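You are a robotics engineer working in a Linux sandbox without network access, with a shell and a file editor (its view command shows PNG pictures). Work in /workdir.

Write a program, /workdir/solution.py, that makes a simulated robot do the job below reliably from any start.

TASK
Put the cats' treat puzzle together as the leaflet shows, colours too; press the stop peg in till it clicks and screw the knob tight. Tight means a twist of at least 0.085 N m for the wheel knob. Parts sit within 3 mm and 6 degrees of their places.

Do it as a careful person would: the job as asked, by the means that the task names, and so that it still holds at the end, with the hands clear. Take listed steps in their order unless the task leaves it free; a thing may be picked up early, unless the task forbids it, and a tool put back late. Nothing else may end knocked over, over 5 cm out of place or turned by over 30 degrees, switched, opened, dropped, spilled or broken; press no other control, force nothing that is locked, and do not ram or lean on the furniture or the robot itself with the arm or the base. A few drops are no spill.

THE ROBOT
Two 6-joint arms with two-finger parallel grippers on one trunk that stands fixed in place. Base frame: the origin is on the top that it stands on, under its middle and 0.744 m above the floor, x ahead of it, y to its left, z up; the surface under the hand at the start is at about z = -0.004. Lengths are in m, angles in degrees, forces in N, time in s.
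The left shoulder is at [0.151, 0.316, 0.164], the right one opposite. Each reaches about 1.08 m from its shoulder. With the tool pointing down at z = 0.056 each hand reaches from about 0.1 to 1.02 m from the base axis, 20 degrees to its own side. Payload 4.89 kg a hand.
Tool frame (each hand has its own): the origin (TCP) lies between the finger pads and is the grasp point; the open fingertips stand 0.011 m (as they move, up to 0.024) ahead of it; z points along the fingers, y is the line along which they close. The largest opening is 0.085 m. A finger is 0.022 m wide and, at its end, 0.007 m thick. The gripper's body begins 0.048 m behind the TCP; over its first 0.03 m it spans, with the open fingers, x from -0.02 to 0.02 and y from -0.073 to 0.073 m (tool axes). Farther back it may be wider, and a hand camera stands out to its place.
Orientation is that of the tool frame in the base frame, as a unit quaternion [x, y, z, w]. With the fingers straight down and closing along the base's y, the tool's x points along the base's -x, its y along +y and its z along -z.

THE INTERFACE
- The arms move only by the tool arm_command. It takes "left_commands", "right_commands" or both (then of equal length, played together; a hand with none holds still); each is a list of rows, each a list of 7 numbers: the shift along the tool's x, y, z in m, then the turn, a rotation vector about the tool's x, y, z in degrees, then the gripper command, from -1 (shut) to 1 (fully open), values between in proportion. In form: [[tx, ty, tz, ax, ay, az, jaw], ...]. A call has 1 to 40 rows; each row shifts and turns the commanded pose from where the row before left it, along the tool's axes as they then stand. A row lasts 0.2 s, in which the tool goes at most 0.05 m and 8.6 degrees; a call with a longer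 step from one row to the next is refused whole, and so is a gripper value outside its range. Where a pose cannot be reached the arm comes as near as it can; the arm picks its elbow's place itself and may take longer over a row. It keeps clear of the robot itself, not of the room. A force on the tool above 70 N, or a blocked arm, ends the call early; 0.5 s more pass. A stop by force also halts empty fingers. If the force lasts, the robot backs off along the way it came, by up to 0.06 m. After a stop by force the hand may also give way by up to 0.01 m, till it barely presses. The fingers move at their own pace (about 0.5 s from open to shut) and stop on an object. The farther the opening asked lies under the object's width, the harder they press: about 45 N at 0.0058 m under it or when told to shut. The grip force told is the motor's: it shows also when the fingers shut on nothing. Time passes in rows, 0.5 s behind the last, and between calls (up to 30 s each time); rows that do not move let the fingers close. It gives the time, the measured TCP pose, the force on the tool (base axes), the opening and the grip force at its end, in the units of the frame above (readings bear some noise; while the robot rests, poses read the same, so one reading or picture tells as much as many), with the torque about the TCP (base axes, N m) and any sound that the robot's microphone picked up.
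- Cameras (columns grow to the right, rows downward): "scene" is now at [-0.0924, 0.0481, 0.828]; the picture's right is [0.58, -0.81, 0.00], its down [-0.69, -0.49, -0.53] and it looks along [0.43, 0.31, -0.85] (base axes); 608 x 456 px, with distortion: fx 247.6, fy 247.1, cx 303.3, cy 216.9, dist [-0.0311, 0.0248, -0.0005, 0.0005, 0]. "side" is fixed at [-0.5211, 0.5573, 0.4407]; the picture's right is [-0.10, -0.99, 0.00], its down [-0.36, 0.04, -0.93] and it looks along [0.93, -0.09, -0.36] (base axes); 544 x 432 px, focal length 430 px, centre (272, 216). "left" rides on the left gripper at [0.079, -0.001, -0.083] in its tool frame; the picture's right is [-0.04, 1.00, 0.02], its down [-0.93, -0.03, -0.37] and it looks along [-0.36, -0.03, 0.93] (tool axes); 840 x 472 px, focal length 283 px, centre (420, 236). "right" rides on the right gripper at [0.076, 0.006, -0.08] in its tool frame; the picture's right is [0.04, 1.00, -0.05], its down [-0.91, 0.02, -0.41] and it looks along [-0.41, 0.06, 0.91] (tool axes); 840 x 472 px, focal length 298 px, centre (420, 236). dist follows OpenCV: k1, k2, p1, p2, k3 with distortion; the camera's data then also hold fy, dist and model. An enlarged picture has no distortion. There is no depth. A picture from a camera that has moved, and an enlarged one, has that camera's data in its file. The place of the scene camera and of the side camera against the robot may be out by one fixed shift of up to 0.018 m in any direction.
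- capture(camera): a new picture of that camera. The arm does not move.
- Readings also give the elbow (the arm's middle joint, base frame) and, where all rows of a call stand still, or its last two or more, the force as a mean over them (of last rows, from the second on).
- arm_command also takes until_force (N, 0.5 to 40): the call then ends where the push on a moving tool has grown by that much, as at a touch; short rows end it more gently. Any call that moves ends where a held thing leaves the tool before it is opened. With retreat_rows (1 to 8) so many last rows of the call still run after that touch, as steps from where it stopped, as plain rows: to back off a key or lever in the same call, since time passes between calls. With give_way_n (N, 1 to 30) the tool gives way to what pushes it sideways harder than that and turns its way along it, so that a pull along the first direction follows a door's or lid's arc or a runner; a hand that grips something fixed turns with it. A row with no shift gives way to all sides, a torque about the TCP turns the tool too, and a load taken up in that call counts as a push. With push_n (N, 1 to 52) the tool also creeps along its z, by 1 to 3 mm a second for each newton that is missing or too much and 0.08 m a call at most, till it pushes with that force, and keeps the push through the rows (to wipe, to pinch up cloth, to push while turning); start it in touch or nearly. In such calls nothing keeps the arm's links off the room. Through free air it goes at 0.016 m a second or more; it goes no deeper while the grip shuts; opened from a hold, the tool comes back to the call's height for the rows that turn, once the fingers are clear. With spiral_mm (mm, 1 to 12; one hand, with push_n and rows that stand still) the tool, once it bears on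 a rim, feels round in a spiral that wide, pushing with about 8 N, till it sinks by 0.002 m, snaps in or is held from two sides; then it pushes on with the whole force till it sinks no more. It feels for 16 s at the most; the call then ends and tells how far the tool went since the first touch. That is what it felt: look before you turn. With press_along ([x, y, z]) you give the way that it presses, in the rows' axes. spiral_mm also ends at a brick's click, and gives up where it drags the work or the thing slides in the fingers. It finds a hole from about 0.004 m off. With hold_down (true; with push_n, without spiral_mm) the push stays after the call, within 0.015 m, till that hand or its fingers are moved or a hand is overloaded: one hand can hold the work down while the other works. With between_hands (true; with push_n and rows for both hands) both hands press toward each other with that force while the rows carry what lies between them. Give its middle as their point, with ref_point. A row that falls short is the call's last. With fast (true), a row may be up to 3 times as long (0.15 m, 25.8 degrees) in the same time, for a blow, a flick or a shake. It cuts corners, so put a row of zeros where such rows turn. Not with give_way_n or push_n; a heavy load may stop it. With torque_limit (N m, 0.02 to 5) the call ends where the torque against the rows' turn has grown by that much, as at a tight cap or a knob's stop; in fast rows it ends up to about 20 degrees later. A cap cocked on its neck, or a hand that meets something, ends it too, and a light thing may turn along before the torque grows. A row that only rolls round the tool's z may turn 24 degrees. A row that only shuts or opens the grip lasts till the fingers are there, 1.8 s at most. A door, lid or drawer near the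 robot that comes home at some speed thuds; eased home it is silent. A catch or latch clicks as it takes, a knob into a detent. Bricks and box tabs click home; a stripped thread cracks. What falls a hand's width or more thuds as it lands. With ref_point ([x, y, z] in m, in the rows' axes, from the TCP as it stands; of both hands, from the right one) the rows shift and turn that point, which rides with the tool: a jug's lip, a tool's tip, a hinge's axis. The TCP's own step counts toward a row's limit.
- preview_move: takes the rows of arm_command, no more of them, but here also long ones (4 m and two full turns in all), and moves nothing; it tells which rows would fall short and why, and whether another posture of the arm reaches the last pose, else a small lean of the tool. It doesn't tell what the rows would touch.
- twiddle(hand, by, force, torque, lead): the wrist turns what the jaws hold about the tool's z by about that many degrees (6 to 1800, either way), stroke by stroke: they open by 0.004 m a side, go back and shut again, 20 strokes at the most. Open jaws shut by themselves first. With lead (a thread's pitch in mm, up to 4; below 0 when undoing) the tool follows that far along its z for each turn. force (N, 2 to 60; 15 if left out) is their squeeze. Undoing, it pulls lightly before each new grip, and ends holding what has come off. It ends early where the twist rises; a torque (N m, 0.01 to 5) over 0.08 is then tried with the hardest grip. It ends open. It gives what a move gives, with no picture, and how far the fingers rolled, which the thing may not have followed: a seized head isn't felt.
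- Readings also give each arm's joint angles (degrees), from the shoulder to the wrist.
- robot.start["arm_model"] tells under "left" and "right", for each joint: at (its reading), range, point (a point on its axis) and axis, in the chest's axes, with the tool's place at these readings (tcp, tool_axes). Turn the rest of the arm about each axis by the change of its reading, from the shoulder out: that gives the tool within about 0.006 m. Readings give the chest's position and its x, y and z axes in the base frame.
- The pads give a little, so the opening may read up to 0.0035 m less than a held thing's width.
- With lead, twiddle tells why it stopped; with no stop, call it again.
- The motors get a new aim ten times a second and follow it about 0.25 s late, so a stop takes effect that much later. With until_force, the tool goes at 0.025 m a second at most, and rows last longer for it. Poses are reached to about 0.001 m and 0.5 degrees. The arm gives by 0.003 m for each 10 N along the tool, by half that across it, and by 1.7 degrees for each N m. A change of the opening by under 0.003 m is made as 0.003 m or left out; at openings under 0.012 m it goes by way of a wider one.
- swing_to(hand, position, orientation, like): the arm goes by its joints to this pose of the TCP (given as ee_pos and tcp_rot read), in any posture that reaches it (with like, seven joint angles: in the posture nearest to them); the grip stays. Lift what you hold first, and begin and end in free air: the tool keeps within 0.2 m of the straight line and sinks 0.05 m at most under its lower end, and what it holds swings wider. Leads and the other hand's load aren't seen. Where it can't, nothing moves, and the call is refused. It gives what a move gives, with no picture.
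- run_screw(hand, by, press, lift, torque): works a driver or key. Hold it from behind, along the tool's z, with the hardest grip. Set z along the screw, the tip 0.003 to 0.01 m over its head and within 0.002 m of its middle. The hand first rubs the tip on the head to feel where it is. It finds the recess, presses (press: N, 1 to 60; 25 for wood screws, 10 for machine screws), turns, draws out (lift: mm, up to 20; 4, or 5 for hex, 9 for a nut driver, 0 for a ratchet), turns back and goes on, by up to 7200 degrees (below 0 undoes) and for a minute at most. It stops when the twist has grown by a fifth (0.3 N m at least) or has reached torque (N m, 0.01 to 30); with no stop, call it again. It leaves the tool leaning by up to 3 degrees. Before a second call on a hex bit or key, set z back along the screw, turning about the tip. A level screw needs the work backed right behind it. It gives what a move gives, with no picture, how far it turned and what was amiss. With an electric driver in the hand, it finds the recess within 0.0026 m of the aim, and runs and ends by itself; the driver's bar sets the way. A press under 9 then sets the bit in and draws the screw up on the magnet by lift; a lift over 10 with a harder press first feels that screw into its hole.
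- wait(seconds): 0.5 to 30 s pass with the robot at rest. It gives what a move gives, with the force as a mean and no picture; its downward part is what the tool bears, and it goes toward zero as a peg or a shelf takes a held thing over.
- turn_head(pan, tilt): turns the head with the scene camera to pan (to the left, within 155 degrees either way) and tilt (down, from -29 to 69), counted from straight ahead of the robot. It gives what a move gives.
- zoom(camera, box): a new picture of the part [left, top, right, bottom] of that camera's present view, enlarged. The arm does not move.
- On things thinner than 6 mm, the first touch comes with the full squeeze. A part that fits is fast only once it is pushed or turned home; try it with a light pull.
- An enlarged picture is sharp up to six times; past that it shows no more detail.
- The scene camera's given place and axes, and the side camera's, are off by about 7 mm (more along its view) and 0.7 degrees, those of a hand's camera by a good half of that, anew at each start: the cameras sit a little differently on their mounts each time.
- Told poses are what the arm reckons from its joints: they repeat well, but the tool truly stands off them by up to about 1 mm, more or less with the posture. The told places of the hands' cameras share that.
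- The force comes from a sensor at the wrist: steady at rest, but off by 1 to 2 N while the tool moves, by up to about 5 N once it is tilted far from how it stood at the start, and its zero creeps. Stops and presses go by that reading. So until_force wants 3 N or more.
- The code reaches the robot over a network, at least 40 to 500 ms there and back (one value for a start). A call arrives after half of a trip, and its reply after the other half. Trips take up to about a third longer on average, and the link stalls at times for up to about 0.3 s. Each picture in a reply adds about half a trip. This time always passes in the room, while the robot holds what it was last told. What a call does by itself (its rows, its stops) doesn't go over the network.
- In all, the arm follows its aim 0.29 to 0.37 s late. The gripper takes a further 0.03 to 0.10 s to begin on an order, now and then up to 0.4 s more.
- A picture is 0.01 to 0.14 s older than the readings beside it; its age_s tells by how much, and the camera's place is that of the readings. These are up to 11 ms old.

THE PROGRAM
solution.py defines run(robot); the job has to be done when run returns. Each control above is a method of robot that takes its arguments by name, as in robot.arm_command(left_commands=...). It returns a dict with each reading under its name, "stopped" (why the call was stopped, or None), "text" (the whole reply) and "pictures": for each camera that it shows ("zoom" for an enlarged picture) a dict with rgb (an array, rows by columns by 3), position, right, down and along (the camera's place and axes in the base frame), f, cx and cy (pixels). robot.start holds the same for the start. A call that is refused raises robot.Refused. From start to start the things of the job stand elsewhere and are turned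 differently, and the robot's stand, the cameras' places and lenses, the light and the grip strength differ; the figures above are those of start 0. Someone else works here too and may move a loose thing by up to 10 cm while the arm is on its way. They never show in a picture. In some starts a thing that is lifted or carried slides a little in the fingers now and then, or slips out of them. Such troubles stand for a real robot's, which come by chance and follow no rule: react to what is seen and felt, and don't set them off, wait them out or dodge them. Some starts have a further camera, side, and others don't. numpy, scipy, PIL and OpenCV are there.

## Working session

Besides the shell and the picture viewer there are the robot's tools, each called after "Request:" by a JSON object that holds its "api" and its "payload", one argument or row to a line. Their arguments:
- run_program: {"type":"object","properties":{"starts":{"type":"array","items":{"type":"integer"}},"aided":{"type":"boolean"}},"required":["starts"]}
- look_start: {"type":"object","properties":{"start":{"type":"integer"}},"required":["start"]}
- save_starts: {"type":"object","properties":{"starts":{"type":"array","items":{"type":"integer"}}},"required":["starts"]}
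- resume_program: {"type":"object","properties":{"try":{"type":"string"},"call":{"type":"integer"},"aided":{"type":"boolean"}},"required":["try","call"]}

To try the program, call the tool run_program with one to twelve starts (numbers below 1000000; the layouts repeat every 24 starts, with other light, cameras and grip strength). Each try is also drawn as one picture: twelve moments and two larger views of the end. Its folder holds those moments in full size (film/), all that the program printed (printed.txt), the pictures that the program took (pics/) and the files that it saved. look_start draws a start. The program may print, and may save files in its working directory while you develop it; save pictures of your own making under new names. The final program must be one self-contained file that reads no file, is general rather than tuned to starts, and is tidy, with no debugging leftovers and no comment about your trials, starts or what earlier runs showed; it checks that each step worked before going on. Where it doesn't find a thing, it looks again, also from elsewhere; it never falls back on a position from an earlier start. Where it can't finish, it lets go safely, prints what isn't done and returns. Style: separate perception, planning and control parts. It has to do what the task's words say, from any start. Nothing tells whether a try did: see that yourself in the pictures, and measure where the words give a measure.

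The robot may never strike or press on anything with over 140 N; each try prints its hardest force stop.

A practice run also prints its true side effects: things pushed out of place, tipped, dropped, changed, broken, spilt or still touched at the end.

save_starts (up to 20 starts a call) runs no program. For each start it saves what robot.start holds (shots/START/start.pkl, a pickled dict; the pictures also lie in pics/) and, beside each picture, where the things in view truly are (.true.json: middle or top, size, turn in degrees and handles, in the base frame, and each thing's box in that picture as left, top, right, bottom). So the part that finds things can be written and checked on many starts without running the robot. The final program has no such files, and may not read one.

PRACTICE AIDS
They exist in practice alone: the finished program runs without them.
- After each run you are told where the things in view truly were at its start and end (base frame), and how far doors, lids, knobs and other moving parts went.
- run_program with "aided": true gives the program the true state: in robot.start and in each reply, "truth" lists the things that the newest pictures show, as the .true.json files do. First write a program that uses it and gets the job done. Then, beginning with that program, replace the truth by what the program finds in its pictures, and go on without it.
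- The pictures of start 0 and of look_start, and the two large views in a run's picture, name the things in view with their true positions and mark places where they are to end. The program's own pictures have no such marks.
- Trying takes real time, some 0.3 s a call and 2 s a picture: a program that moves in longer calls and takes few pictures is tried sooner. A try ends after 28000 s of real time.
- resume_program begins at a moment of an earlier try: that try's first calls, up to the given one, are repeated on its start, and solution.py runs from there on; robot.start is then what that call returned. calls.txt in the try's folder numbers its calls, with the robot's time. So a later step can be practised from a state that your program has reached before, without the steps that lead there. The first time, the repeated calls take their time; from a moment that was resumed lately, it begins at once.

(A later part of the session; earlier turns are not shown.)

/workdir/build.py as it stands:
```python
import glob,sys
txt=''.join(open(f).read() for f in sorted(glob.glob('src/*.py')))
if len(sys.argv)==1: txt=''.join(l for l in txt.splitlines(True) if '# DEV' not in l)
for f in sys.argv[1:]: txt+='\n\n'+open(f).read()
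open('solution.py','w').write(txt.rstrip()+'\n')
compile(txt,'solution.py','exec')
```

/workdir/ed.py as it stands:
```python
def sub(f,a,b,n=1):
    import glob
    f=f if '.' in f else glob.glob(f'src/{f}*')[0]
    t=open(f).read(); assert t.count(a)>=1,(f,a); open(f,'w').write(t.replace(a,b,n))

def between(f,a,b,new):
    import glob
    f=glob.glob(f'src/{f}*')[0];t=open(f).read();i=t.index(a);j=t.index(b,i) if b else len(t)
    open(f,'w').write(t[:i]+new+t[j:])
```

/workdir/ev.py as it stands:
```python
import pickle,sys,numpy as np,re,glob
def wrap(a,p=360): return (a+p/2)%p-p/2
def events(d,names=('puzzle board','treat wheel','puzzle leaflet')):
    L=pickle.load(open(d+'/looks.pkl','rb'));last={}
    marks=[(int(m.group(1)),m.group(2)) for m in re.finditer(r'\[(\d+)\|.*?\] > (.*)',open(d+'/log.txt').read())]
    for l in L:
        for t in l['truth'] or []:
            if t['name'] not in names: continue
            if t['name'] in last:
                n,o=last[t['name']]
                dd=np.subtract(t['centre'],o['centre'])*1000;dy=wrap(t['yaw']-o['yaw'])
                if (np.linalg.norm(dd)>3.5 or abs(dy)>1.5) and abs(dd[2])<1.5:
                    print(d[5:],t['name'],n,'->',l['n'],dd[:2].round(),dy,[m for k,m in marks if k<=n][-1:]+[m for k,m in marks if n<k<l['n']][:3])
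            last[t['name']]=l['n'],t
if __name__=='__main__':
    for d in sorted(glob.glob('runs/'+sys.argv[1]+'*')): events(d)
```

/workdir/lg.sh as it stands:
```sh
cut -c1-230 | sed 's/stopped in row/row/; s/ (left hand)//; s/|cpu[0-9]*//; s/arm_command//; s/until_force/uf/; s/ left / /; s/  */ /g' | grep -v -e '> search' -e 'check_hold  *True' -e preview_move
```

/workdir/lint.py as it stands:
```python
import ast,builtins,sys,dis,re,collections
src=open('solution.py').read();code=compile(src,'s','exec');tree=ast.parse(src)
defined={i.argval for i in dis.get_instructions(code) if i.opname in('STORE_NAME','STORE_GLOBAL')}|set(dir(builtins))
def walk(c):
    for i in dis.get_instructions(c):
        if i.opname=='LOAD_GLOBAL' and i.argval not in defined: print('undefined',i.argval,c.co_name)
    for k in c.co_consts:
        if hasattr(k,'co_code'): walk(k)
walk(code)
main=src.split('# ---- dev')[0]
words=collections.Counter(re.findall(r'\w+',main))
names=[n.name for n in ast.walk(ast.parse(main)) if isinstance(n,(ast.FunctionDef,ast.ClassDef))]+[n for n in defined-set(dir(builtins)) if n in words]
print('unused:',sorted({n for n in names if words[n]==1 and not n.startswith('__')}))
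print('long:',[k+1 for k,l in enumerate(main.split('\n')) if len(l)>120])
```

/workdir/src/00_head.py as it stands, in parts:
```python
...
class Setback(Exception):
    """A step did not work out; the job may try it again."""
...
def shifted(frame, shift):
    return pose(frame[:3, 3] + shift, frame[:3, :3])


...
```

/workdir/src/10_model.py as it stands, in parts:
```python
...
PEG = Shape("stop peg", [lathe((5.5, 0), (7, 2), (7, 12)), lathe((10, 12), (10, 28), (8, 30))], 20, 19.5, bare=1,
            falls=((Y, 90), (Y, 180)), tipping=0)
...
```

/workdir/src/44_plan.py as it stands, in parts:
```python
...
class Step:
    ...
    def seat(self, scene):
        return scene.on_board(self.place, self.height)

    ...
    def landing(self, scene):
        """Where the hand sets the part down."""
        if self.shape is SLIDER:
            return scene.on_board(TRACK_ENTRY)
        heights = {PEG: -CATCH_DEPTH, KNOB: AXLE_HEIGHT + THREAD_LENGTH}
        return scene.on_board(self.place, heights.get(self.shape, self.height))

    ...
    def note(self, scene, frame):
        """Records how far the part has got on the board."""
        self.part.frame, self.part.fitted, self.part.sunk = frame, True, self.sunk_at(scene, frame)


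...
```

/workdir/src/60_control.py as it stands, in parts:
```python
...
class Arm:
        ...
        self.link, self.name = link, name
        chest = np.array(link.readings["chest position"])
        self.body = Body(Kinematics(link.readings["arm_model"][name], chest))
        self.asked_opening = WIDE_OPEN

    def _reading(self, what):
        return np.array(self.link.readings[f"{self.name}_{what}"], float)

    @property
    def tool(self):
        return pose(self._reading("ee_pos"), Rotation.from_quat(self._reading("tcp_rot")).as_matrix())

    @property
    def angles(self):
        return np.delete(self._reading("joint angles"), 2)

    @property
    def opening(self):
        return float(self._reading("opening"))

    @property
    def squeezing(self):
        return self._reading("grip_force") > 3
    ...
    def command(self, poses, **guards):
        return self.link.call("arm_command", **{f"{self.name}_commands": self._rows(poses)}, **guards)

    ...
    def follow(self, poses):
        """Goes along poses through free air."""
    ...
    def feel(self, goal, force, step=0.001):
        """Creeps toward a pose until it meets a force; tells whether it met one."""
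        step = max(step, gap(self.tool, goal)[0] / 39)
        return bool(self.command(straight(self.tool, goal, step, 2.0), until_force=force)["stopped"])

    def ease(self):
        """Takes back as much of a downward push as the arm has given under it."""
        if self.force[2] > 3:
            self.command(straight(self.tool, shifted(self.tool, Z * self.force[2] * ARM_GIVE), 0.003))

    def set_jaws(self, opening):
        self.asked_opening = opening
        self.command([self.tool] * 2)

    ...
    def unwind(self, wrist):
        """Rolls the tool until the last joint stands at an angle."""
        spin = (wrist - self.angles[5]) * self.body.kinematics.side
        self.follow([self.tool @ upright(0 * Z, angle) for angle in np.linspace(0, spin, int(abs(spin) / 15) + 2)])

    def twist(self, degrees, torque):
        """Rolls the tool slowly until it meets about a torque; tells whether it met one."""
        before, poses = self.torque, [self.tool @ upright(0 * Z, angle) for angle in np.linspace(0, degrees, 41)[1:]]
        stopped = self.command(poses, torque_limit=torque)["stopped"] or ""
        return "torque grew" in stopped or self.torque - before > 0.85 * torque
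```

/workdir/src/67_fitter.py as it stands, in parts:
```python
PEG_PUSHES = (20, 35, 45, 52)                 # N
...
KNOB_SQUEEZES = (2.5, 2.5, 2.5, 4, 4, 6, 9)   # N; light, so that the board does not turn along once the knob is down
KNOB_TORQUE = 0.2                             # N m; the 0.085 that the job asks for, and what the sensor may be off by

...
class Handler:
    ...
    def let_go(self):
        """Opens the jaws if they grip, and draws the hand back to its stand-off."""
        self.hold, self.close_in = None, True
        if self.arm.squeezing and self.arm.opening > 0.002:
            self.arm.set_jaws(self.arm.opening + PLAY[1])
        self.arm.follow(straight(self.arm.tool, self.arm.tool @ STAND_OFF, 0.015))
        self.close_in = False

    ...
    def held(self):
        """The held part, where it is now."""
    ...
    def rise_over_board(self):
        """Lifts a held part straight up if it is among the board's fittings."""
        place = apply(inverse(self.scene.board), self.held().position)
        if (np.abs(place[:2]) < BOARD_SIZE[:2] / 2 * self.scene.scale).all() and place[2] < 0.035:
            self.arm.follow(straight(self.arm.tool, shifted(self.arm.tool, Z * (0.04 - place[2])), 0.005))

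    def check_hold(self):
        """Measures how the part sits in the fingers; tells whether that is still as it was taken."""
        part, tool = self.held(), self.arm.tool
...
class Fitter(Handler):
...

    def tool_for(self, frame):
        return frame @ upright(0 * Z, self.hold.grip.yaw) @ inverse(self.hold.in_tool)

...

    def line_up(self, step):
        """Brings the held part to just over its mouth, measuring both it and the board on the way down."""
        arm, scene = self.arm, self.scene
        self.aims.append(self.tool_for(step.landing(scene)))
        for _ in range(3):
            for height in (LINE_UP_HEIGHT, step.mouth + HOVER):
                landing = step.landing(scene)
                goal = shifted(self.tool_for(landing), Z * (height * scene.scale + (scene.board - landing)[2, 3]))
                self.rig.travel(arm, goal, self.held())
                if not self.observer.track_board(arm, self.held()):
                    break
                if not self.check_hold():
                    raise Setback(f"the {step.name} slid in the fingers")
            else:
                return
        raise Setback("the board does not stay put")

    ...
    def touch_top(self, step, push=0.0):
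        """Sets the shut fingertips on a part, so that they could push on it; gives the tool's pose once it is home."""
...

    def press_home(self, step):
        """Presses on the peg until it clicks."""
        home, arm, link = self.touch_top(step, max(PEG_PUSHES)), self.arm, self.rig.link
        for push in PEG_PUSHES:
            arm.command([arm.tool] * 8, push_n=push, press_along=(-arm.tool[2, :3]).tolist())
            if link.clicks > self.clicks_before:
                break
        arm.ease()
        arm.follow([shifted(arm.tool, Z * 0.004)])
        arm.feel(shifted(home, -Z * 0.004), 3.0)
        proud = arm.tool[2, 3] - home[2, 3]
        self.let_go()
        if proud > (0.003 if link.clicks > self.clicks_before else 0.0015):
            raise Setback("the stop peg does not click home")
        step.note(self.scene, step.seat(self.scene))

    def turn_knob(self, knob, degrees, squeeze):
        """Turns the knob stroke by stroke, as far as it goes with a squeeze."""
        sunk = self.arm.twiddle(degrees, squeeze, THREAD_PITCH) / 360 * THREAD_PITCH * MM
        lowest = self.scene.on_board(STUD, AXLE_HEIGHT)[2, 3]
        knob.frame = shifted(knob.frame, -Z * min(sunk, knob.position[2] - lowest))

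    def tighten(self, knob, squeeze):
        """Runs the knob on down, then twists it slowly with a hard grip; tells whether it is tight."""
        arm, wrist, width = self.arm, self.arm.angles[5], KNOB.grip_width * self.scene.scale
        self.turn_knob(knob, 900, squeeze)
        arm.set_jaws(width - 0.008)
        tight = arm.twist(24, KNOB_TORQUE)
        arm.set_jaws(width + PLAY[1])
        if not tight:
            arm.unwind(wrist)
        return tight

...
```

```bash
cd /workdir && python3 - <<'E'
from ed import *
sub('67','''KNOB_TORQUE = 0.2 ''','''TWIST, TWIST_WRIST = 24, 140                  # degrees of one slow twist, and of the last joint at most before it
KNOB_TORQUE = 0.2 ''')
sub('67','''        self.turn_knob(knob, 900, squeeze)
        arm.set_jaws(width - 0.008)
        tight = arm.twist(24, KNOB_TORQUE)
''','''        self.turn_knob(knob, 900, squeeze)
        if abs(arm.angles[5]) > TWIST_WRIST:
            arm.unwind(np.sign(arm.angles[5]) * TWIST_WRIST)
        arm.set_jaws(width - 0.008)
        tight = arm.twist(TWIST, KNOB_TORQUE)
''')
sub('67','''    def tool_for(self, frame):
''','''    @property
    def clicked(self):
        """Whether a click has been heard since the last part was brought to the board."""
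        return self.rig.link.clicks > self.clicks_before

    def tool_for(self, frame):
''')
sub('67','''    def line_up(self, step):
''','''    def push_to_click(self, home):
        """Pushes down harder and harder until there is a click, or the tool has got as far as a pose without one."""
        arm = self.arm
        for push in PEG_PUSHES:
            arm.command([arm.tool] * 8, push_n=push, press_along=(-arm.tool[2, :3]).tolist())
            if self.clicked or arm.tool[2, 3] < home[2, 3] - 0.002:
                break
        arm.ease()

    def line_up(self, step):
''')
sub('67','''        self.held()
        self.hold = None
        step.note(scene, step.landing(scene))
''','''        self.held()
        if step.shape is PEG:
            self.push_to_click(self.tool_for(step.seat(scene)))
        self.hold = None
        step.note(scene, step.landing(scene))
''')
between('67','''    def press_home(self, step):''','''    def turn_knob(''','''    def press_home(self, step):
        """Presses on top of the peg if it has not clicked yet, and feels whether it is all the way in."""
        home, arm = self.touch_top(step, 0.0 if self.clicked else max(PEG_PUSHES)), self.arm
        if not self.clicked:
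            self.push_to_click(home)
            arm.follow([shifted(arm.tool, Z * 0.004)])
            arm.feel(shifted(home, -Z * 0.004), 3.0)
        proud = arm.tool[2, 3] - home[2, 3]
        self.let_go()
        if proud > (0.003 if self.clicked else 0.0015):
            self.clicks_before = self.rig.link.clicks
            raise Setback("the stop peg does not click home")
        step.note(self.scene, step.seat(self.scene))

''')
E
python3 build.py && python3 lint.py; python3 build.py x_log.py
```

```text
unused: ['run']
long: []
```

Request:
{"api": "run_program", "payload": {
  "starts": [49,52,53,55,59,69,77,79,81,29,30,32],
  "aided": true
}}

```text
start 49: the program ran to its end; ended at 791 s after 476 calls; force stops 0; side effects: none; picture: runs/038_start49/film.png
truly, at the start (base frame, m): puzzle board middle [0.458, 0.379, 0.023], turned -132.0 degrees; yellow slider middle [0.589, 0.58, 0.013], turned 30.0 degrees; treat cup middle [0.682, 0.596, 0.011], turned -87.0 degrees; yellow dome middle [0.696, 0.691, 0.013], turned -131.0 degrees; blue slider middle [0.482, 0.618, 0.013], turned -58.0 degrees; treat cup middle [0.111, 0.202, 0.011], turned -177.0 degrees; blue dome middle [0.213, 0.225, 0.013], turned -150.0 degrees; red slider middle [0.094, 0.287, 0.013], turned -169.0 degrees; treat cup middle [0.542, 0.714, 0.011], turned -94.0 degrees; red dome middle [0.722, 0.502, 0.013], turned -108.0 degrees; treat wheel middle [0.295, 0.158, 0.004], turned -149.0 degrees; stop peg middle [0.184, 0.136, 0.011], turned -119.0 degrees; wheel knob middle [0.114, 0.062, 0.004], turned -132.0 degrees; puzzle leaflet middle [0.702, 0.188, 0.127], turned -126.0 degrees
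truly, at the end (base frame, m): puzzle board middle [0.456, 0.379, 0.023], turned -133.0 degrees; yellow slider middle [0.485, 0.487, 0.04], turned 46.0 degrees; treat cup middle [0.573, 0.435, 0.025], turned -103.0 degrees; yellow dome middle [0.523, 0.381, 0.052], turned -144.0 degrees; blue slider middle [0.449, 0.449, 0.04], turned -133.0 degrees; treat cup middle [0.474, 0.327, 0.025], turned -113.0 degrees; blue dome middle [0.473, 0.327, 0.052], turned -133.0 degrees; red slider middle [0.413, 0.41, 0.04], turned -133.0 degrees; treat cup middle [0.523, 0.381, 0.025], turned -122.0 degrees; red dome middle [0.573, 0.435, 0.052], turned -60.0 degrees; treat wheel middle [0.419, 0.268, 0.032], turned -133.0 degrees; stop peg middle [0.374, 0.366, 0.026], turned -37.0 degrees; wheel knob middle [0.419, 0.268, 0.051], turned -159.0 degrees
The puzzle is together.

start 52: the program ran to its end; ended at 1104 s after 668 calls; force stops 0; side effects: none; picture: runs/038_start52/film.png
truly, at the start (base frame, m): puzzle board middle [0.39, 0.313, 0.02], turned -126.0 degrees; blue slider middle [0.436, 0.684, 0.011], turned -75.0 degrees; treat cup middle [0.38, 0.532, 0.009], turned -107.0 degrees; blue dome middle [0.608, 0.474, 0.012], turned -106.0 degrees; yellow slider middle [0.149, 0.027, 0.011], turned -134.0 degrees; treat cup middle [0.177, 0.299, 0.009], turned -113.0 degrees; yellow dome middle [0.581, 0.623, 0.012], turned -117.0 degrees; red slider middle [0.18, 0.142, 0.011], turned -29.0 degrees; treat cup middle [0.48, 0.767, 0.009], turned -151.0 degrees; red dome middle [0.586, 0.771, 0.012], turned -132.0 degrees; treat wheel middle [0.29, 0.138, 0.004], turned -142.0 degrees; stop peg middle [0.107, 0.171, 0.009], turned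 -96.0 degrees; wheel knob middle [0.014, 0.168, 0.003], turned -156.0 degrees; puzzle leaflet middle [0.699, 0.24, 0.133], turned -118.0 degrees
truly, at the end (base frame, m): puzzle board middle [0.387, 0.314, 0.02], turned -127.0 degrees; blue slider middle [0.403, 0.413, 0.036], turned -129.0 degrees; treat cup middle [0.408, 0.269, 0.022], turned -123.0 degrees; blue dome middle [0.447, 0.321, 0.046], turned -113.0 degrees; yellow slider middle [0.375, 0.375, 0.036], turned 52.0 degrees; treat cup middle [0.486, 0.375, 0.022], turned 166.0 degrees; yellow dome middle [0.407, 0.269, 0.046], turned -156.0 degrees; red slider middle [0.345, 0.337, 0.036], turned 53.0 degrees; treat cup middle [0.447, 0.322, 0.022], turned 158.0 degrees; red dome middle [0.487, 0.374, 0.046], turned -167.0 degrees; treat wheel middle [0.363, 0.211, 0.028], turned -127.0 degrees; stop peg middle [0.315, 0.295, 0.023], turned 7.0 degrees; wheel knob middle [0.363, 0.211, 0.045], turned -127.0 degrees
steel cup: the steel cup slid in the fingers
black knob: the black knob is not where it was
The puzzle is together.

start 53: the program ran to its end; ended at 1039 s after 541 calls; force stops 0; side effects: none; picture: runs/038_start53/film.png
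truly, at the start (base frame, m): puzzle board middle [0.298, 0.266, 0.02], turned -133.0 degrees; red slider middle [0.416, 0.44, 0.011], turned 172.0 degrees; treat cup middle [0.229, 0.38, 0.009], turned -93.0 degrees; red dome middle [0.614, 0.485, 0.011], turned -141.0 degrees; yellow slider middle [-0.097, 0.132, 0.011], turned 177.0 degrees; treat cup middle [0.375, 0.525, 0.009], turned -129.0 degrees; yellow dome middle [0.464, 0.55, 0.011], turned -86.0 degrees; blue slider middle [0.136, 0.008, 0.011], turned 88.0 degrees; treat cup middle [0.107, 0.268, 0.009], turned -151.0 degrees; blue dome middle [0.538, 0.383, 0.011], turned -95.0 degrees; treat wheel middle [0.228, -0.031, 0.003], turned -133.0 degrees; stop peg middle [0.031, 0.081, 0.009], turned -150.0 degrees; wheel knob middle [0.009, -0.103, 0.003], turned -134.0 degrees; puzzle leaflet middle [0.538, 0.136, 0.121], turned -138.0 degrees
truly, at the end (base frame, m): puzzle board middle [0.296, 0.266, 0.02], turned -135.0 degrees; red slider middle [0.325, 0.362, 0.035], turned 45.0 degrees; treat cup middle [0.402, 0.312, 0.022], turned -153.0 degrees; red dome middle [0.355, 0.267, 0.046], turned -155.0 degrees; yellow slider middle [0.292, 0.329, 0.035], turned -135.0 degrees; treat cup middle [0.356, 0.267, 0.022], turned -174.0 degrees; yellow dome middle [0.31, 0.221, 0.046], turned -108.0 degrees; blue slider middle [0.258, 0.296, 0.035], turned -135.0 degrees; treat cup middle [0.31, 0.22, 0.022], turned -109.0 degrees; blue dome middle [0.402, 0.312, 0.046], turned -112.0 degrees; treat wheel middle [0.258, 0.17, 0.028], turned -140.0 degrees; stop peg middle [0.222, 0.259, 0.022], turned 40.0 degrees; wheel knob middle [0.258, 0.169, 0.045], turned -31.0 degrees; puzzle leaflet middle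 [0.538, 0.136, 0.121], turned -138.0 degrees
yellow dome: the yellow dome slid in the fingers
The puzzle is together.

start 55: the program ran to its end; ended at 1349 s after 650 calls; force stops 0; side effects: none; picture: runs/038_start55/film.png
truly, at the start (base frame, m): puzzle board middle [0.252, 0.257, 0.024], turned -126.0 degrees; blue slider middle [0.519, 0.53, 0.015], turned 44.0 degrees; treat cup middle [-0.025, 0.108, 0.013], turned -100.0 degrees; blue dome middle [0.349, 0.423, 0.015], turned -126.0 degrees; yellow slider middle [0.297, 0.554, 0.015], turned 16.0 degrees; treat cup middle [0.031, -0.121, 0.013], turned -159.0 degrees; yellow dome middle [0.478, 0.391, 0.015], turned -140.0 degrees; red slider middle [0.404, 0.486, 0.015], turned 5.0 degrees; treat cup middle [0.095, 0.067, 0.013], turned -105.0 degrees; treat wheel middle [0.156, -0.043, 0.007], turned -124.0 degrees; stop peg middle [-0.095, -0.022, 0.013], turned -156.0 degrees; wheel knob middle [0.045, -0.21, 0.007], turned -106.0 degrees; puzzle leaflet middle [0.457, -0.026, 0.142], turned -141.0 degrees
truly, at the end (base frame, m): puzzle board middle [0.251, 0.263, 0.024], turned -127.0 degrees; blue slider middle [0.267, 0.364, 0.04], turned 52.0 degrees; treat cup middle [0.352, 0.324, 0.026], turned 28.0 degrees; blue dome middle [0.312, 0.27, 0.051], turned -163.0 degrees; yellow slider middle [0.238, 0.326, 0.04], turned -128.0 degrees; treat cup middle [0.271, 0.217, 0.026], turned -153.0 degrees; yellow dome middle [0.271, 0.217, 0.051], turned -178.0 degrees; red slider middle [0.209, 0.287, 0.04], turned -128.0 degrees; treat cup middle [0.312, 0.27, 0.026], turned -24.0 degrees; red dome middle [0.352, 0.324, 0.051], turned 173.0 degrees; treat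 wheel middle [0.226, 0.159, 0.032], turned -128.0 degrees; stop peg middle [0.177, 0.245, 0.026], turned 175.0 degrees; wheel knob middle [0.226, 0.159, 0.049], turned -58.0 degrees
black stop peg: the black stop peg is not where it was
black stop peg: the black stop peg is not where it was
The puzzle is together.

start 59: the program ran to its end; ended at 879 s after 503 calls; force stops 0; side effects: none; picture: runs/038_start59/film.png
truly, at the start (base frame, m): puzzle board middle [0.413, 0.414, 0.023], turned -131.0 degrees; blue slider middle [0.2, 0.291, 0.013], turned -136.0 degrees; treat cup middle [0.334, 0.65, 0.011], turned -93.0 degrees; blue dome middle [0.655, 0.703, 0.013], turned -137.0 degrees; yellow slider middle [0.021, 0.224, 0.013], turned -150.0 degrees; treat cup middle [0.406, 0.763, 0.011], turned -125.0 degrees; yellow dome middle [0.486, 0.699, 0.013], turned -148.0 degrees; red slider middle [0.094, 0.303, 0.013], turned -124.0 degrees; treat cup middle [0.474, 0.798, 0.011], turned -141.0 degrees; red dome middle [0.612, 0.613, 0.013], turned -155.0 degrees; treat wheel middle [0.247, 0.159, 0.005], turned -152.0 degrees; stop peg middle [0.22, 0.237, 0.011], turned -108.0 degrees; wheel knob middle [0.058, 0.056, 0.004], turned -135.0 degrees; puzzle leaflet middle [0.652, 0.292, 0.134], turned -127.0 degrees
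truly, at the end (base frame, m): puzzle board middle [0.411, 0.414, 0.023], turned -132.0 degrees; blue slider middle [0.438, 0.524, 0.04], turned -133.0 degrees; treat cup middle [0.527, 0.473, 0.026], turned -135.0 degrees; blue dome middle [0.478, 0.418, 0.053], turned -154.0 degrees; yellow slider middle [0.403, 0.485, 0.04], turned -132.0 degrees; treat cup middle [0.478, 0.418, 0.026], turned -167.0 degrees; yellow dome middle [0.428, 0.364, 0.053], turned -174.0 degrees; red slider middle [0.367, 0.444, 0.04], turned -132.0 degrees; treat cup middle [0.428, 0.363, 0.026], turned 176.0 degrees; red dome middle [0.527, 0.473, 0.053], turned -166.0 degrees; treat wheel middle [0.375, 0.302, 0.032], turned -132.0 degrees; stop peg middle [0.328, 0.401, 0.026], turned -22.0 degrees; wheel knob middle [0.375, 0.303, 0.051], turned -14.0 degrees; puzzle leaflet middle [0.652, 0.292, 0.134], turned -127.0 degrees
The puzzle is together.

start 69: the program ran to its end; ended at 898 s after 500 calls; force stops 0; side effects: none; picture: runs/038_start69/film.png
truly, at the start (base frame, m): puzzle board middle [0.293, 0.145, 0.017], turned -98.0 degrees; red slider middle [0.361, 0.491, 0.008], turned -85.0 degrees; treat cup middle [0.148, 0.188, 0.006], turned -109.0 degrees; red dome middle [0.114, -0.181, 0.009], turned -99.0 degrees; yellow slider middle [0.17, -0.226, 0.008], turned -97.0 degrees; treat cup middle [0.337, 0.324, 0.006], turned -111.0 degrees; yellow dome middle [0.412, 0.355, 0.009], turned -125.0 degrees; blue slider middle [0.183, -0.093, 0.008], turned -105.0 degrees; treat cup middle [0.181, 0.425, 0.006], turned -62.0 degrees; blue dome middle [0.385, 0.583, 0.009], turned -112.0 degrees; treat wheel middle [0.292, -0.136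, 0.0], turned -106.0 degrees; stop peg middle [0.235, -0.259, 0.006], turned -124.0 degrees; wheel knob middle [0.255, -0.398, 0.0], turned -71.0 degrees; puzzle leaflet middle [0.576, 0.076, 0.116], turned -81.0 degrees
truly, at the end (base frame, m): puzzle board middle [0.292, 0.146, 0.017], turned -98.0 degrees; red slider middle [0.257, 0.242, 0.033], turned -96.0 degrees; treat cup middle [0.33, 0.117, 0.02], turned -72.0 degrees; red dome middle [0.341, 0.182, 0.044], turned -61.0 degrees; yellow slider middle [0.25, 0.193, 0.033], turned -97.0 degrees; treat cup middle [0.349, 0.249, 0.02], turned -163.0 degrees; yellow dome middle [0.33, 0.117, 0.044], turned -135.0 degrees; blue slider middle [0.243, 0.146, 0.033], turned -98.0 degrees; treat cup middle [0.34, 0.182, 0.02], turned 170.0 degrees; blue dome middle [0.349, 0.249, 0.044], turned -167.0 degrees; treat wheel middle [0.32, 0.044, 0.025], turned -98.0 degrees; stop peg middle [0.236, 0.095, 0.02], turned -156.0 degrees; wheel knob middle [0.32, 0.044, 0.043], turned -26.0 degrees
The puzzle is together.

start 77: the program ran to its end; ended at 938 s after 513 calls; force stops 0; side effects: none; picture: runs/038_start77/film.png
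truly, at the start (base frame, m): puzzle board middle [0.298, 0.266, 0.02], turned -133.0 degrees; red slider middle [0.416, 0.44, 0.011], turned 172.0 degrees; treat cup middle [0.229, 0.38, 0.009], turned -93.0 degrees; red dome middle [0.614, 0.485, 0.011], turned -141.0 degrees; yellow slider middle [-0.097, 0.132, 0.011], turned 177.0 degrees; treat cup middle [0.375, 0.525, 0.009], turned -129.0 degrees; yellow dome middle [0.464, 0.55, 0.011], turned -86.0 degrees; blue slider middle [0.136, 0.008, 0.011], turned 88.0 degrees; treat cup middle [0.107, 0.268, 0.009], turned -151.0 degrees; blue dome middle [0.538, 0.383, 0.011], turned -95.0 degrees; treat wheel middle [0.228, -0.031, 0.003], turned -133.0 degrees; stop peg middle [0.031, 0.081, 0.009], turned -150.0 degrees; wheel knob middle [0.009, -0.103, 0.003], turned -134.0 degrees; puzzle leaflet middle [0.538, 0.136, 0.121], turned -138.0 degrees
truly, at the end (base frame, m): puzzle board middle [0.297, 0.265, 0.02], turned -134.0 degrees; red slider middle [0.325, 0.362, 0.035], turned 45.0 degrees; treat cup middle [0.402, 0.313, 0.022], turned -150.0 degrees; red dome middle [0.356, 0.266, 0.046], turned -163.0 degrees; yellow slider middle [0.292, 0.328, 0.035], turned -135.0 degrees; treat cup middle [0.356, 0.266, 0.022], turned -173.0 degrees; yellow dome middle [0.31, 0.219, 0.046], turned -131.0 degrees; blue slider middle [0.258, 0.293, 0.035], turned -135.0 degrees; treat cup middle [0.311, 0.219, 0.022], turned -106.0 degrees; blue dome middle [0.402, 0.312, 0.046], turned -107.0 degrees; treat wheel middle [0.26, 0.167, 0.028], turned -135.0 degrees; stop peg middle [0.223, 0.256, 0.022], turned 36.0 degrees; wheel knob middle [0.261, 0.167, 0.045], turned -16.0 degrees; puzzle leaflet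 middle [0.538, 0.136, 0.121], turned -138.0 degrees
The puzzle is together.

start 79: the program ran to its end; ended at 971 s after 493 calls; force stops 0; side effects: none; picture: runs/038_start79/film.png
truly, at the start (base frame, m): puzzle board middle [0.252, 0.257, 0.024], turned -126.0 degrees; blue slider middle [0.519, 0.53, 0.015], turned 44.0 degrees; treat cup middle [-0.025, 0.108, 0.013], turned -100.0 degrees; blue dome middle [0.349, 0.423, 0.015], turned -126.0 degrees; yellow slider middle [0.297, 0.554, 0.015], turned 16.0 degrees; treat cup middle [0.031, -0.121, 0.013], turned -159.0 degrees; yellow dome middle [0.478, 0.391, 0.015], turned -140.0 degrees; red slider middle [0.404, 0.486, 0.015], turned 5.0 degrees; treat cup middle [0.095, 0.067, 0.013], turned -105.0 degrees; red dome middle [0.396, 0.58, 0.015], turned -150.0 degrees; treat wheel middle [0.156, -0.043, 0.007], turned -124.0 degrees; wheel knob middle [0.045, -0.21, 0.007], turned -106.0 degrees; puzzle leaflet middle [0.457, -0.026, 0.142], turned -141.0 degrees
truly, at the end (base frame, m): puzzle board middle [0.249, 0.258, 0.024], turned -127.0 degrees; blue slider middle [0.265, 0.36, 0.04], turned 53.0 degrees; treat cup middle [0.35, 0.32, 0.026], turned -48.0 degrees; blue dome middle [0.31, 0.267, 0.051], turned -163.0 degrees; yellow slider middle [0.236, 0.321, 0.04], turned -127.0 degrees; treat cup middle [0.27, 0.213, 0.026], turned -152.0 degrees; yellow dome middle [0.269, 0.213, 0.051], turned -178.0 degrees; red slider middle [0.207, 0.282, 0.04], turned -127.0 degrees; treat cup middle [0.31, 0.267, 0.026], turned -22.0 degrees; red dome middle [0.35, 0.321, 0.051], turned 174.0 degrees; treat wheel middle [0.225, 0.153, 0.032], turned -127.0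 degrees; stop peg middle [0.175, 0.239, 0.027], turned -83.0 degrees; wheel knob middle [0.225, 0.153, 0.049], turned -42.0 degrees
The puzzle is together.

start 81: the program ran to its end; ended at 784 s after 471 calls; force stops 0; side effects: none; picture: runs/038_start81/film.png
truly, at the start (base frame, m): puzzle board middle [0.466, 0.305, 0.023], turned -115.0 degrees; blue slider middle [0.554, 0.691, 0.014], turned 93.0 degrees; treat cup middle [0.609, 0.477, 0.012], turned -152.0 degrees; blue dome middle [0.101, 0.108, 0.014], turned -103.0 degrees; yellow slider middle [0.603, 0.636, 0.014], turned 41.0 degrees; treat cup middle [0.497, 0.608, 0.012], turned -179.0 degrees; yellow dome middle [0.427, 0.58, 0.014], turned -131.0 degrees; red slider middle [0.087, 0.26, 0.014], turned -146.0 degrees; treat cup middle [0.244, 0.174, 0.012], turned -161.0 degrees; red dome middle [0.645, 0.754, 0.014], turned -153.0 degrees; treat wheel middle [0.3, 0.123, 0.006], turned -171.0 degrees; stop peg middle [0.269, 0.036, 0.012], turned -155.0 degrees; wheel knob middle [0.171, 0.057, 0.005], turned -110.0 degrees; puzzle leaflet middle [0.658, 0.146, 0.135], turned -131.0 degrees
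truly, at the end (base frame, m): puzzle board middle [0.464, 0.305, 0.023], turned -116.0 degrees; blue slider middle [0.461, 0.41, 0.039], turned 66.0 degrees; treat cup middle [0.493, 0.264, 0.025], turned -177.0 degrees; blue dome middle [0.523, 0.325, 0.05], turned -19.0 degrees; yellow slider middle [0.44, 0.365, 0.039], turned 65.0 degrees; treat cup middle [0.524, 0.325, 0.025], turned 142.0 degrees; yellow dome middle [0.493, 0.264, 0.05], turned 174.0 degrees; red slider middle [0.418, 0.321, 0.039], turned -114.0 degrees; treat cup middle [0.552, 0.386, 0.025], turned -127.0 degrees; red dome middle [0.552, 0.386, 0.05], turned 165.0 degrees; treat wheel middle [0.46, 0.197, 0.031], turned -116.0 degrees; stop peg middle [0.394, 0.272, 0.026], turned -50.0 degrees; wheel knob middle [0.46, 0.196, 0.049], turned 101.0 degrees
yellow dome: the yellow dome is not where it was
The puzzle is together.

start 29: the simulator could not run this start; take another

start 30: the program ran to its end; ended at 850 s after 506 calls; force stops 0; side effects: none; picture: runs/038_start30/film.png
truly, at the start (base frame, m): puzzle board middle [0.359, 0.313, 0.023], turned -122.0 degrees; blue slider middle [0.18, 0.18, 0.014], turned -119.0 degrees; treat cup middle [0.426, 0.616, 0.012], turned -170.0 degrees; blue dome middle [0.545, 0.488, 0.014], turned -138.0 degrees; yellow slider middle [0.07, 0.097, 0.014], turned -140.0 degrees; treat cup middle [0.572, 0.792, 0.012], turned -130.0 degrees; yellow dome middle [0.276, 0.58, 0.014], turned -154.0 degrees; red slider middle [0.054, 0.233, 0.014], turned -100.0 degrees; treat cup middle [0.525, 0.601, 0.012], turned -155.0 degrees; red dome middle [0.478, 0.55, 0.014], turned -114.0 degrees; treat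 wheel middle [0.254, 0.103, 0.006], turned -121.0 degrees; stop peg middle [0.091, 0.181, 0.012], turned -157.0 degrees; wheel knob middle [0.185, 0.064, 0.005], turned -105.0 degrees; puzzle leaflet middle [0.587, 0.154, 0.13], turned -128.0 degrees
truly, at the end (base frame, m): puzzle board middle [0.358, 0.313, 0.023], turned -123.0 degrees; blue slider middle [0.366, 0.419, 0.04], turned -125.0 degrees; treat cup middle [0.382, 0.268, 0.026], turned 142.0 degrees; blue dome middle [0.419, 0.326, 0.051], turned -156.0 degrees; yellow slider middle [0.34, 0.376, 0.04], turned -124.0 degrees; treat cup middle [0.419, 0.326, 0.026], turned -162.0 degrees; yellow dome middle [0.382, 0.268, 0.051], turned 145.0 degrees; red slider middle [0.313, 0.335, 0.04], turned 56.0 degrees; treat cup middle [0.457, 0.385, 0.026], turned -173.0 degrees; red dome middle [0.457, 0.385, 0.051], turned -132.0 degrees; treat wheel middle [0.341, 0.204, 0.032], turned -123.0 degrees; stop peg middle [0.283, 0.288, 0.026], turned 178.0 degrees; wheel knob middle [0.341, 0.204, 0.05], turned 66.0 degrees; puzzle leaflet middle [0.587, 0.154, 0.13], turned -128.0 degrees
steel cup: the steel cup is not where it was
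The puzzle is together.

start 32: the program ran to its end; ended at 844 s after 509 calls; force stops 0; side effects: none; picture: runs/038_start32/film.png
truly, at the start (base frame, m): puzzle board middle [0.405, 0.387, 0.02], turned -129.0 degrees; red slider middle [0.4, 0.681, 0.009], turned 19.0 degrees; treat cup middle [0.299, 0.571, 0.007], turned -143.0 degrees; red dome middle [0.576, 0.848, 0.01], turned -89.0 degrees; yellow slider middle [0.11, 0.304, 0.009], turned -158.0 degrees; treat cup middle [0.146, 0.203, 0.007], turned -79.0 degrees; yellow dome middle [0.592, 0.654, 0.01], turned -129.0 degrees; blue slider middle [0.254, 0.215, 0.009], turned -132.0 degrees; treat cup middle [0.518, 0.676, 0.007], turned -136.0 degrees; blue dome middle [0.543, 0.595, 0.01], turned -124.0 degrees; treat wheel middle [0.326, 0.161, 0.001], turned -135.0 degrees; stop peg middle [0.187, 0.161, 0.007], turned -119.0 degrees; wheel knob middle [0.088, 0.055, 0.0], turned -136.0 degrees; puzzle leaflet middle [0.579, 0.181, 0.127], turned -130.0 degrees
truly, at the end (base frame, m): puzzle board middle [0.403, 0.387, 0.02], turned -130.0 degrees; red slider middle [0.427, 0.5, 0.037], turned 50.0 degrees; treat cup middle [0.471, 0.393, 0.022], turned -176.0 degrees; red dome middle [0.472, 0.393, 0.049], turned -114.0 degrees; yellow slider middle [0.393, 0.459, 0.037], turned -130.0 degrees; treat cup middle [0.423, 0.336, 0.022], turned -13.0 degrees; yellow dome middle [0.423, 0.336, 0.049], turned -168.0 degrees; blue slider middle [0.358, 0.417, 0.037], turned -131.0 degrees; treat cup middle [0.519, 0.45, 0.022], turned -161.0 degrees; blue dome middle [0.518, 0.45, 0.049], turned -133.0 degrees; treat wheel middle [0.37, 0.273, 0.028], turned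 -130.0 degrees; stop peg middle [0.32, 0.371, 0.022], turned -33.0 degrees; wheel knob middle [0.37, 0.273, 0.048], turned -151.0 degrees; puzzle leaflet middle [0.579, 0.181, 0.127], turned -130.0 degrees
yellow slider: the yellow slider is not between the fingers
The puzzle is together.
```

```bash
cd /workdir && rm -rf runs/038_start29; python3 judge.py 038; python3 ev.py 038; for d in runs/038_*; do echo "== ${d#runs/}"; grep -e "push_n" -A0 $d/log.txt | sh lg.sh | tail -2; done; awk '/> insert green wheel/,/disturbed/' runs/038_start53/log.txt | sh lg.sh | grep -v 'in hand'
```

```text
start30 slider 0.8 z+0.7 2° | peg 0.0 z+0.8 | cup 0.6 z+0.8 | dome 0.6 z-0.2 | wheel 0.2 z+0.8 0° | knob 0.2 z+1.0 byr/rby
start32 slider 1.3 z-0.6 1° | peg 0.5 z-0.4 | cup 0.6 z-0.4 | dome 1.5 z-1.5 | wheel 0.4 z-0.8 0° | knob 0.4 z-0.1 ryb/bry
start49 slider 1.1 z-0.3 1° | peg 0.1 z+0.6 | cup 0.5 z-0.4 | dome 0.6 z-0.8 | wheel 0.3 z+0.3 0° | knob 0.3 z+0.5 ybr/ryb
start52 slider 0.9 z+0.5 2° | peg 0.5 z+0.9 | cup 0.9 z-0.1 | dome 1.1 z-0.9 | wheel 0.6 z+0.2 0° | knob 0.6 z+0.2 byr/rby
start53 slider 1.1 z-0.4 0° | peg 0.3 z-0.1 | cup 0.8 z-0.1 | dome 1.2 z-0.7 | wheel 0.9 z+0.3 5° !!! | knob 0.2 z+0.4 ryb/bry
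start55 slider 1.4 z+0.2 0° | peg 0.4 z-0.2 | cup 0.8 z-0.2 | dome 0.8 z-0.4 | wheel 0.5 z+0.1 0° | knob 0.5 z-0.2 byr/rby
start59 slider 1.0 z-0.4 1° | peg 0.2 z+0.6 | cup 0.6 z+0.6 | dome 1.2 z-0.0 | wheel 0.8 z+0.3 0° | knob 0.8 z+0.3 byr/rby
start69 slider 1.7 z+0.3 2° | peg 0.5 z+0.9 | cup 0.8 z+0.9 | dome 1.3 z-0.2 | wheel 0.1 z+0.1 0° | knob 0.1 z+0.9 ryb/bry
start77 slider 0.9 z-0.4 1° | peg 0.4 z-0.1 | cup 0.6 z-0.1 | dome 1.4 z-0.7 | wheel 0.7 z+0.3 1° | knob 0.3 z+0.4 ryb/bry
start79 slider 0.3 z+0.1 0° | peg 0.2 z+0.8 | cup 1.0 z-0.2 | dome 0.7 z-0.5 | wheel 0.2 z+0.0 0° | knob 0.2 z-0.3 byr/rby
start81 slider 1.1 z-0.0 2° | peg 0.2 z+0.8 | cup 1.2 z-0.2 | dome 0.8 z-0.7 | wheel 0.7 z-0.0 0° | knob 0.3 z+0.4 byr/rby
038_start52 treat wheel 634 -> 649 [-4.  1.] -1.0 ['screw_tight black knob', 'touch_top black knob']
038_start53 puzzle board 492 -> 522 [-2.  0.] -2.0 ['screw_tight black knob', 'touch_top black knob']
038_start53 treat wheel 492 -> 522 [-6.  3.] -3.0 ['screw_tight black knob', 'touch_top black knob']
038_start55 puzzle board 598 -> 628 [0. 6.] -1.0 ['screw_tight black knob', 'touch_top black knob']
038_start55 treat wheel 598 -> 628 [-2.  7.] -2.0 ['screw_tight black knob', 'touch_top black knob']
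038_start77 treat wheel 468 -> 493 [-3.  0.] -2.0 ['screw_tight black knob', 'touch_top black knob']
038_start79 treat wheel 452 -> 472 [-4.  1.] -1.0 ['screw_tight black knob', 'touch_top black knob']
== 038_start30
[238|323s] {'push_n': 20} [0.285, 0.283, 0.0611] F [-5.1, -1.2, 19.6] open 0.0188 []
[239|326s] {'push_n': 35} [0.285, 0.283, 0.0568] F [-9.5, 2.7, 33.9] open 0.0188 ['heard: snap']
== 038_start32
[225|297s] {'push_n': 20} [0.3224, 0.3694, 0.056] F [-4.4, 2.0, 21.2] open 0.0204 []
[226|300s] {'push_n': 35} [0.322, 0.3694, 0.051] F [-7.1, 1.3, 34.6] open 0.0204 ['heard: snap']
== 038_start49
[212|283s] {'push_n': 20} [0.3761, 0.3651, 0.0593] F [-4.9, -1.6, 21.3] open 0.0201 []
[213|285s] {'push_n': 35} [0.376, 0.3649, 0.0539] F [-7.7, -1.9, 31.4] open 0.0201 ['heard: snap']
== 038_start52
[256|366s] {'push_n': 20} [0.3179, 0.2942, 0.0566] F [-3.7, 1.7, 20.3] open 0.0181 []
[257|369s] {'push_n': 35} [0.3176, 0.294, 0.0512] F [-5.9, 1.6, 32.4] open 0.0181 ['heard: snap']
== 038_start53
[225|358s] {'push_n': 20} [0.2241, 0.2513, 0.0581] F [-4.0, 0.3, 20.1] open 0.0179 []
[226|361s] {'push_n': 35} [0.224, 0.2513, 0.0534] F [-7.6, 2.6, 32.4] open 0.0179 ['heard: snap']
== 038_start55
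[383|680s] {'push_n': 20} [0.1773, 0.2314, 0.0608] F [-2.8, 1.9, 20.4] open 0.0184 []
[384|683s] {'push_n': 35} [0.1771, 0.2316, 0.0564] F [-3.0, 6.7, 33.2] open 0.0184 ['heard: snap']
== 038_start59
[228|328s] {'push_n': 35} [0.3312, 0.3995, 0.0696] F [-7.7, -3.4, 35.8] open 0.0 []
[229|330s] {'push_n': 45} [0.3314, 0.3995, 0.0648] F [-8.8, -2.9, 44.8] open 0.0 ['heard: snap']
== 038_start69
[234|329s] {'push_n': 35} [0.2371, 0.0922, 0.0536] F [-3.4, 3.3, 35.3] open 0.0184 []
[235|331s] {'push_n': 45} [0.2369, 0.0923, 0.0494] F [-5.1, 6.5, 43.6] open 0.0184 ['heard: snap']
== 038_start77
[228|325s] {'push_n': 20} [0.2235, 0.2521, 0.0574] F [0.2, 0.6, 18.3] open 0.018 []
[229|327s] {'push_n': 35} [0.2234, 0.252, 0.0529] F [-4.4, 3.9, 35.3] open 0.018 ['heard: snap']
== 038_start79
[236|397s] {'push_n': 20} [0.1764, 0.2192, 0.0515] F [-1.7, 1.9, 17.3] open 0.018 ['heard: snap']
== 038_start81
[199|268s] {'push_n': 20} [0.397, 0.2714, 0.0545] F [-6.1, -0.4, 20.1] open 0.0189 ['heard: snap']
[425|633s] > insert green wheel
[428|637s] track_board green wheel True err [0.54 0.23] 0.2 z 0.4
[432|640s] track_board green wheel True err [0.31 0.34] 0.3 z 0.4
[435|650s] lower short -0.6
[438|653s] track_board True err [ 0.49 -0.02] 0.3 z 0.4
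[439|653s] inspect green wheel True err [-0.15 -0.14 -0.09] yaw 5.9 tilt 0/0.0 sc 0.82
[439|653s] check_seat green wheel off [ 0.05 0.39 -0.17] 1.6
[439|653s] > complete black knob
[439|653s] > take black knob
[460|695s] agreement [0.77 0.8 0.98 0.95 0.94 0.7 ]
[460|695s] calibrate right True scale 0.9371 err [ 0.49 -0.02] 0.3 z 0.4
[464|707s] approach black knob right tilt 0
[465|707s] inspect right black knob True err [-0.69 -0.88 0.52] yaw 0.0 tilt 0/0.0 sc 0.99
[468|711s] inspect right black knob True err [-0.75 -0.53 0.52] yaw 0.0 tilt 0/0.0 sc 0.98
[471|716s] > insert black knob
[475|726s] track_board right black knob True err [0.34 0.12] 0.1 z 0.4
[479|729s] track_board right black knob True err [ 0.27 -0.03] 0.2 z 0.4
[482|734s] {'uf': 4} [0.2642, 0.167, 0.071] F [0.6, 0.0, -1.4] open 0.0244 ['row 7 (right hand): FORCE']
[484|737s] lower short 2.3
[485|759s] twiddle {'hand': 'right', 'by': 360, 'force': 2.5, 'torque': 0.02, 'lead': 1.0} [0.2649, 0.1672, 0.0698] F [0.5, 0.2, 1.3] tq -0.01 open 0.0372 ['fingers rolled: 360.0']
[486|761s] > screw_tight black knob
[490|769s] approach black knob tilt 0
[491|769s] track_board True err [ 0.42 -0.02] 0.2 z 0.4
[492|769s] inspect black knob True err [ 0.52 1.12 -2.11] yaw 0.0 tilt 0/0.0 sc 0.88
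[495|830s] twiddle {'hand': 'left', 'by': 900, 'force': 2.5, 'torque': 0.02, 'lead': 1.0} [0.2633, 0.1672, 0.0649] F [-0.2, -0.1, -0.3] tq 0.00 open 0.0364 ['fingers rolled: 900.0']
[500|858s] twiddle {'hand': 'left', 'by': 900, 'force': 2.5, 'torque': 0.02, 'lead': 1.0} [0.2631, 0.1679, 0.0647] F [0.0, -0.3, -0.8] tq 0.01 open 0.0372 ['fingers rolled: 15.0', 'stopped: the twist at the wrist rose 
[505|888s] twiddle {'hand': 'left', 'by': 900, 'force': 2.5, 'torque': 0.02, 'lead': 1.0} [0.2614, 0.1675, 0.0645] F [0.5, -0.2, -0.3] tq 0.00 open 0.0372 ['fingers rolled: 67.0', 'stopped: the twist at the wrist rose 
[510|961s] twiddle {'hand': 'left', 'by': 900, 'force': 4, 'torque': 0.032, 'lead': 1.0} [0.2592, 0.1683, 0.0618] F [-0.6, -0.8, -0.8] tq 0.01 open 0.0372 ['fingers rolled: 900.0']
[515|994s] twiddle {'hand': 'left', 'by': 900, 'force': 4, 'torque': 0.032, 'lead': 1.0} [0.2585, 0.1687, 0.0606] F [-0.6, -0.6, 0.2] tq 0.02 open 0.0364 ['fingers rolled: 200.0', 'stopped: the twist at the wrist rose 
[517|1002s] {'torque_limit': 0.2} [0.2585, 0.1687, 0.0607] F [-0.4, -0.5, -0.5] tq 0.17 open 0.0247 ['row 26: the torque grew by the amount asked']
[519|1006s] > touch_top black knob
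[521|1009s] approach black knob tilt 0
[522|1009s] track_board True err [0.55 0.22] -0.2 z 0.4
[526|1018s] {'uf': 3.0} [0.2585, 0.1691, 0.077] F [-0.4, -0.1, 0.3] open 0.0 ['row 14: FORCE']
[528|1020s] track_board True err [0.62 0.3 ] -0.3 z 0.4
[529|1020s] inspect black knob True err [0.41 0.1 0.06] yaw 0.0 tilt 0/0.0 sc 0.96
[529|1020s] check_seat black knob off [-0.05 0.03 0.12] 0.0
[533|1028s] track_board True err [0.78 0.09] -0.3 z 0.4
[534|1028s] inspect red slider True err [0.74 0.3 0.43] yaw 0.2 tilt 0/0.0 sc 0.96
[535|1028s] inspect yellow slider True err [0.09 0.2 0.41] yaw 0.7 tilt 0/0.0 sc 0.91
[536|1028s] inspect blue slider True err [-0.04 -0.38 0.39] yaw -0.2 tilt 0/0.0 sc 0.96
[537|1028s] inspect blue dome True err [ 0.06 -0.25 1.11] yaw 0.0 tilt 0/0.0 sc 1.00
[538|1028s] inspect red dome True err [ 0.8 -0.23 0.84] yaw 0.0 tilt 0/0.0 sc 1.00
[539|1028s] inspect yellow dome True err [ 0.37 -0.33 1.12] yaw 0.0 tilt 0/0.0 sc 1.00
[539|1028s] disturbed []
```

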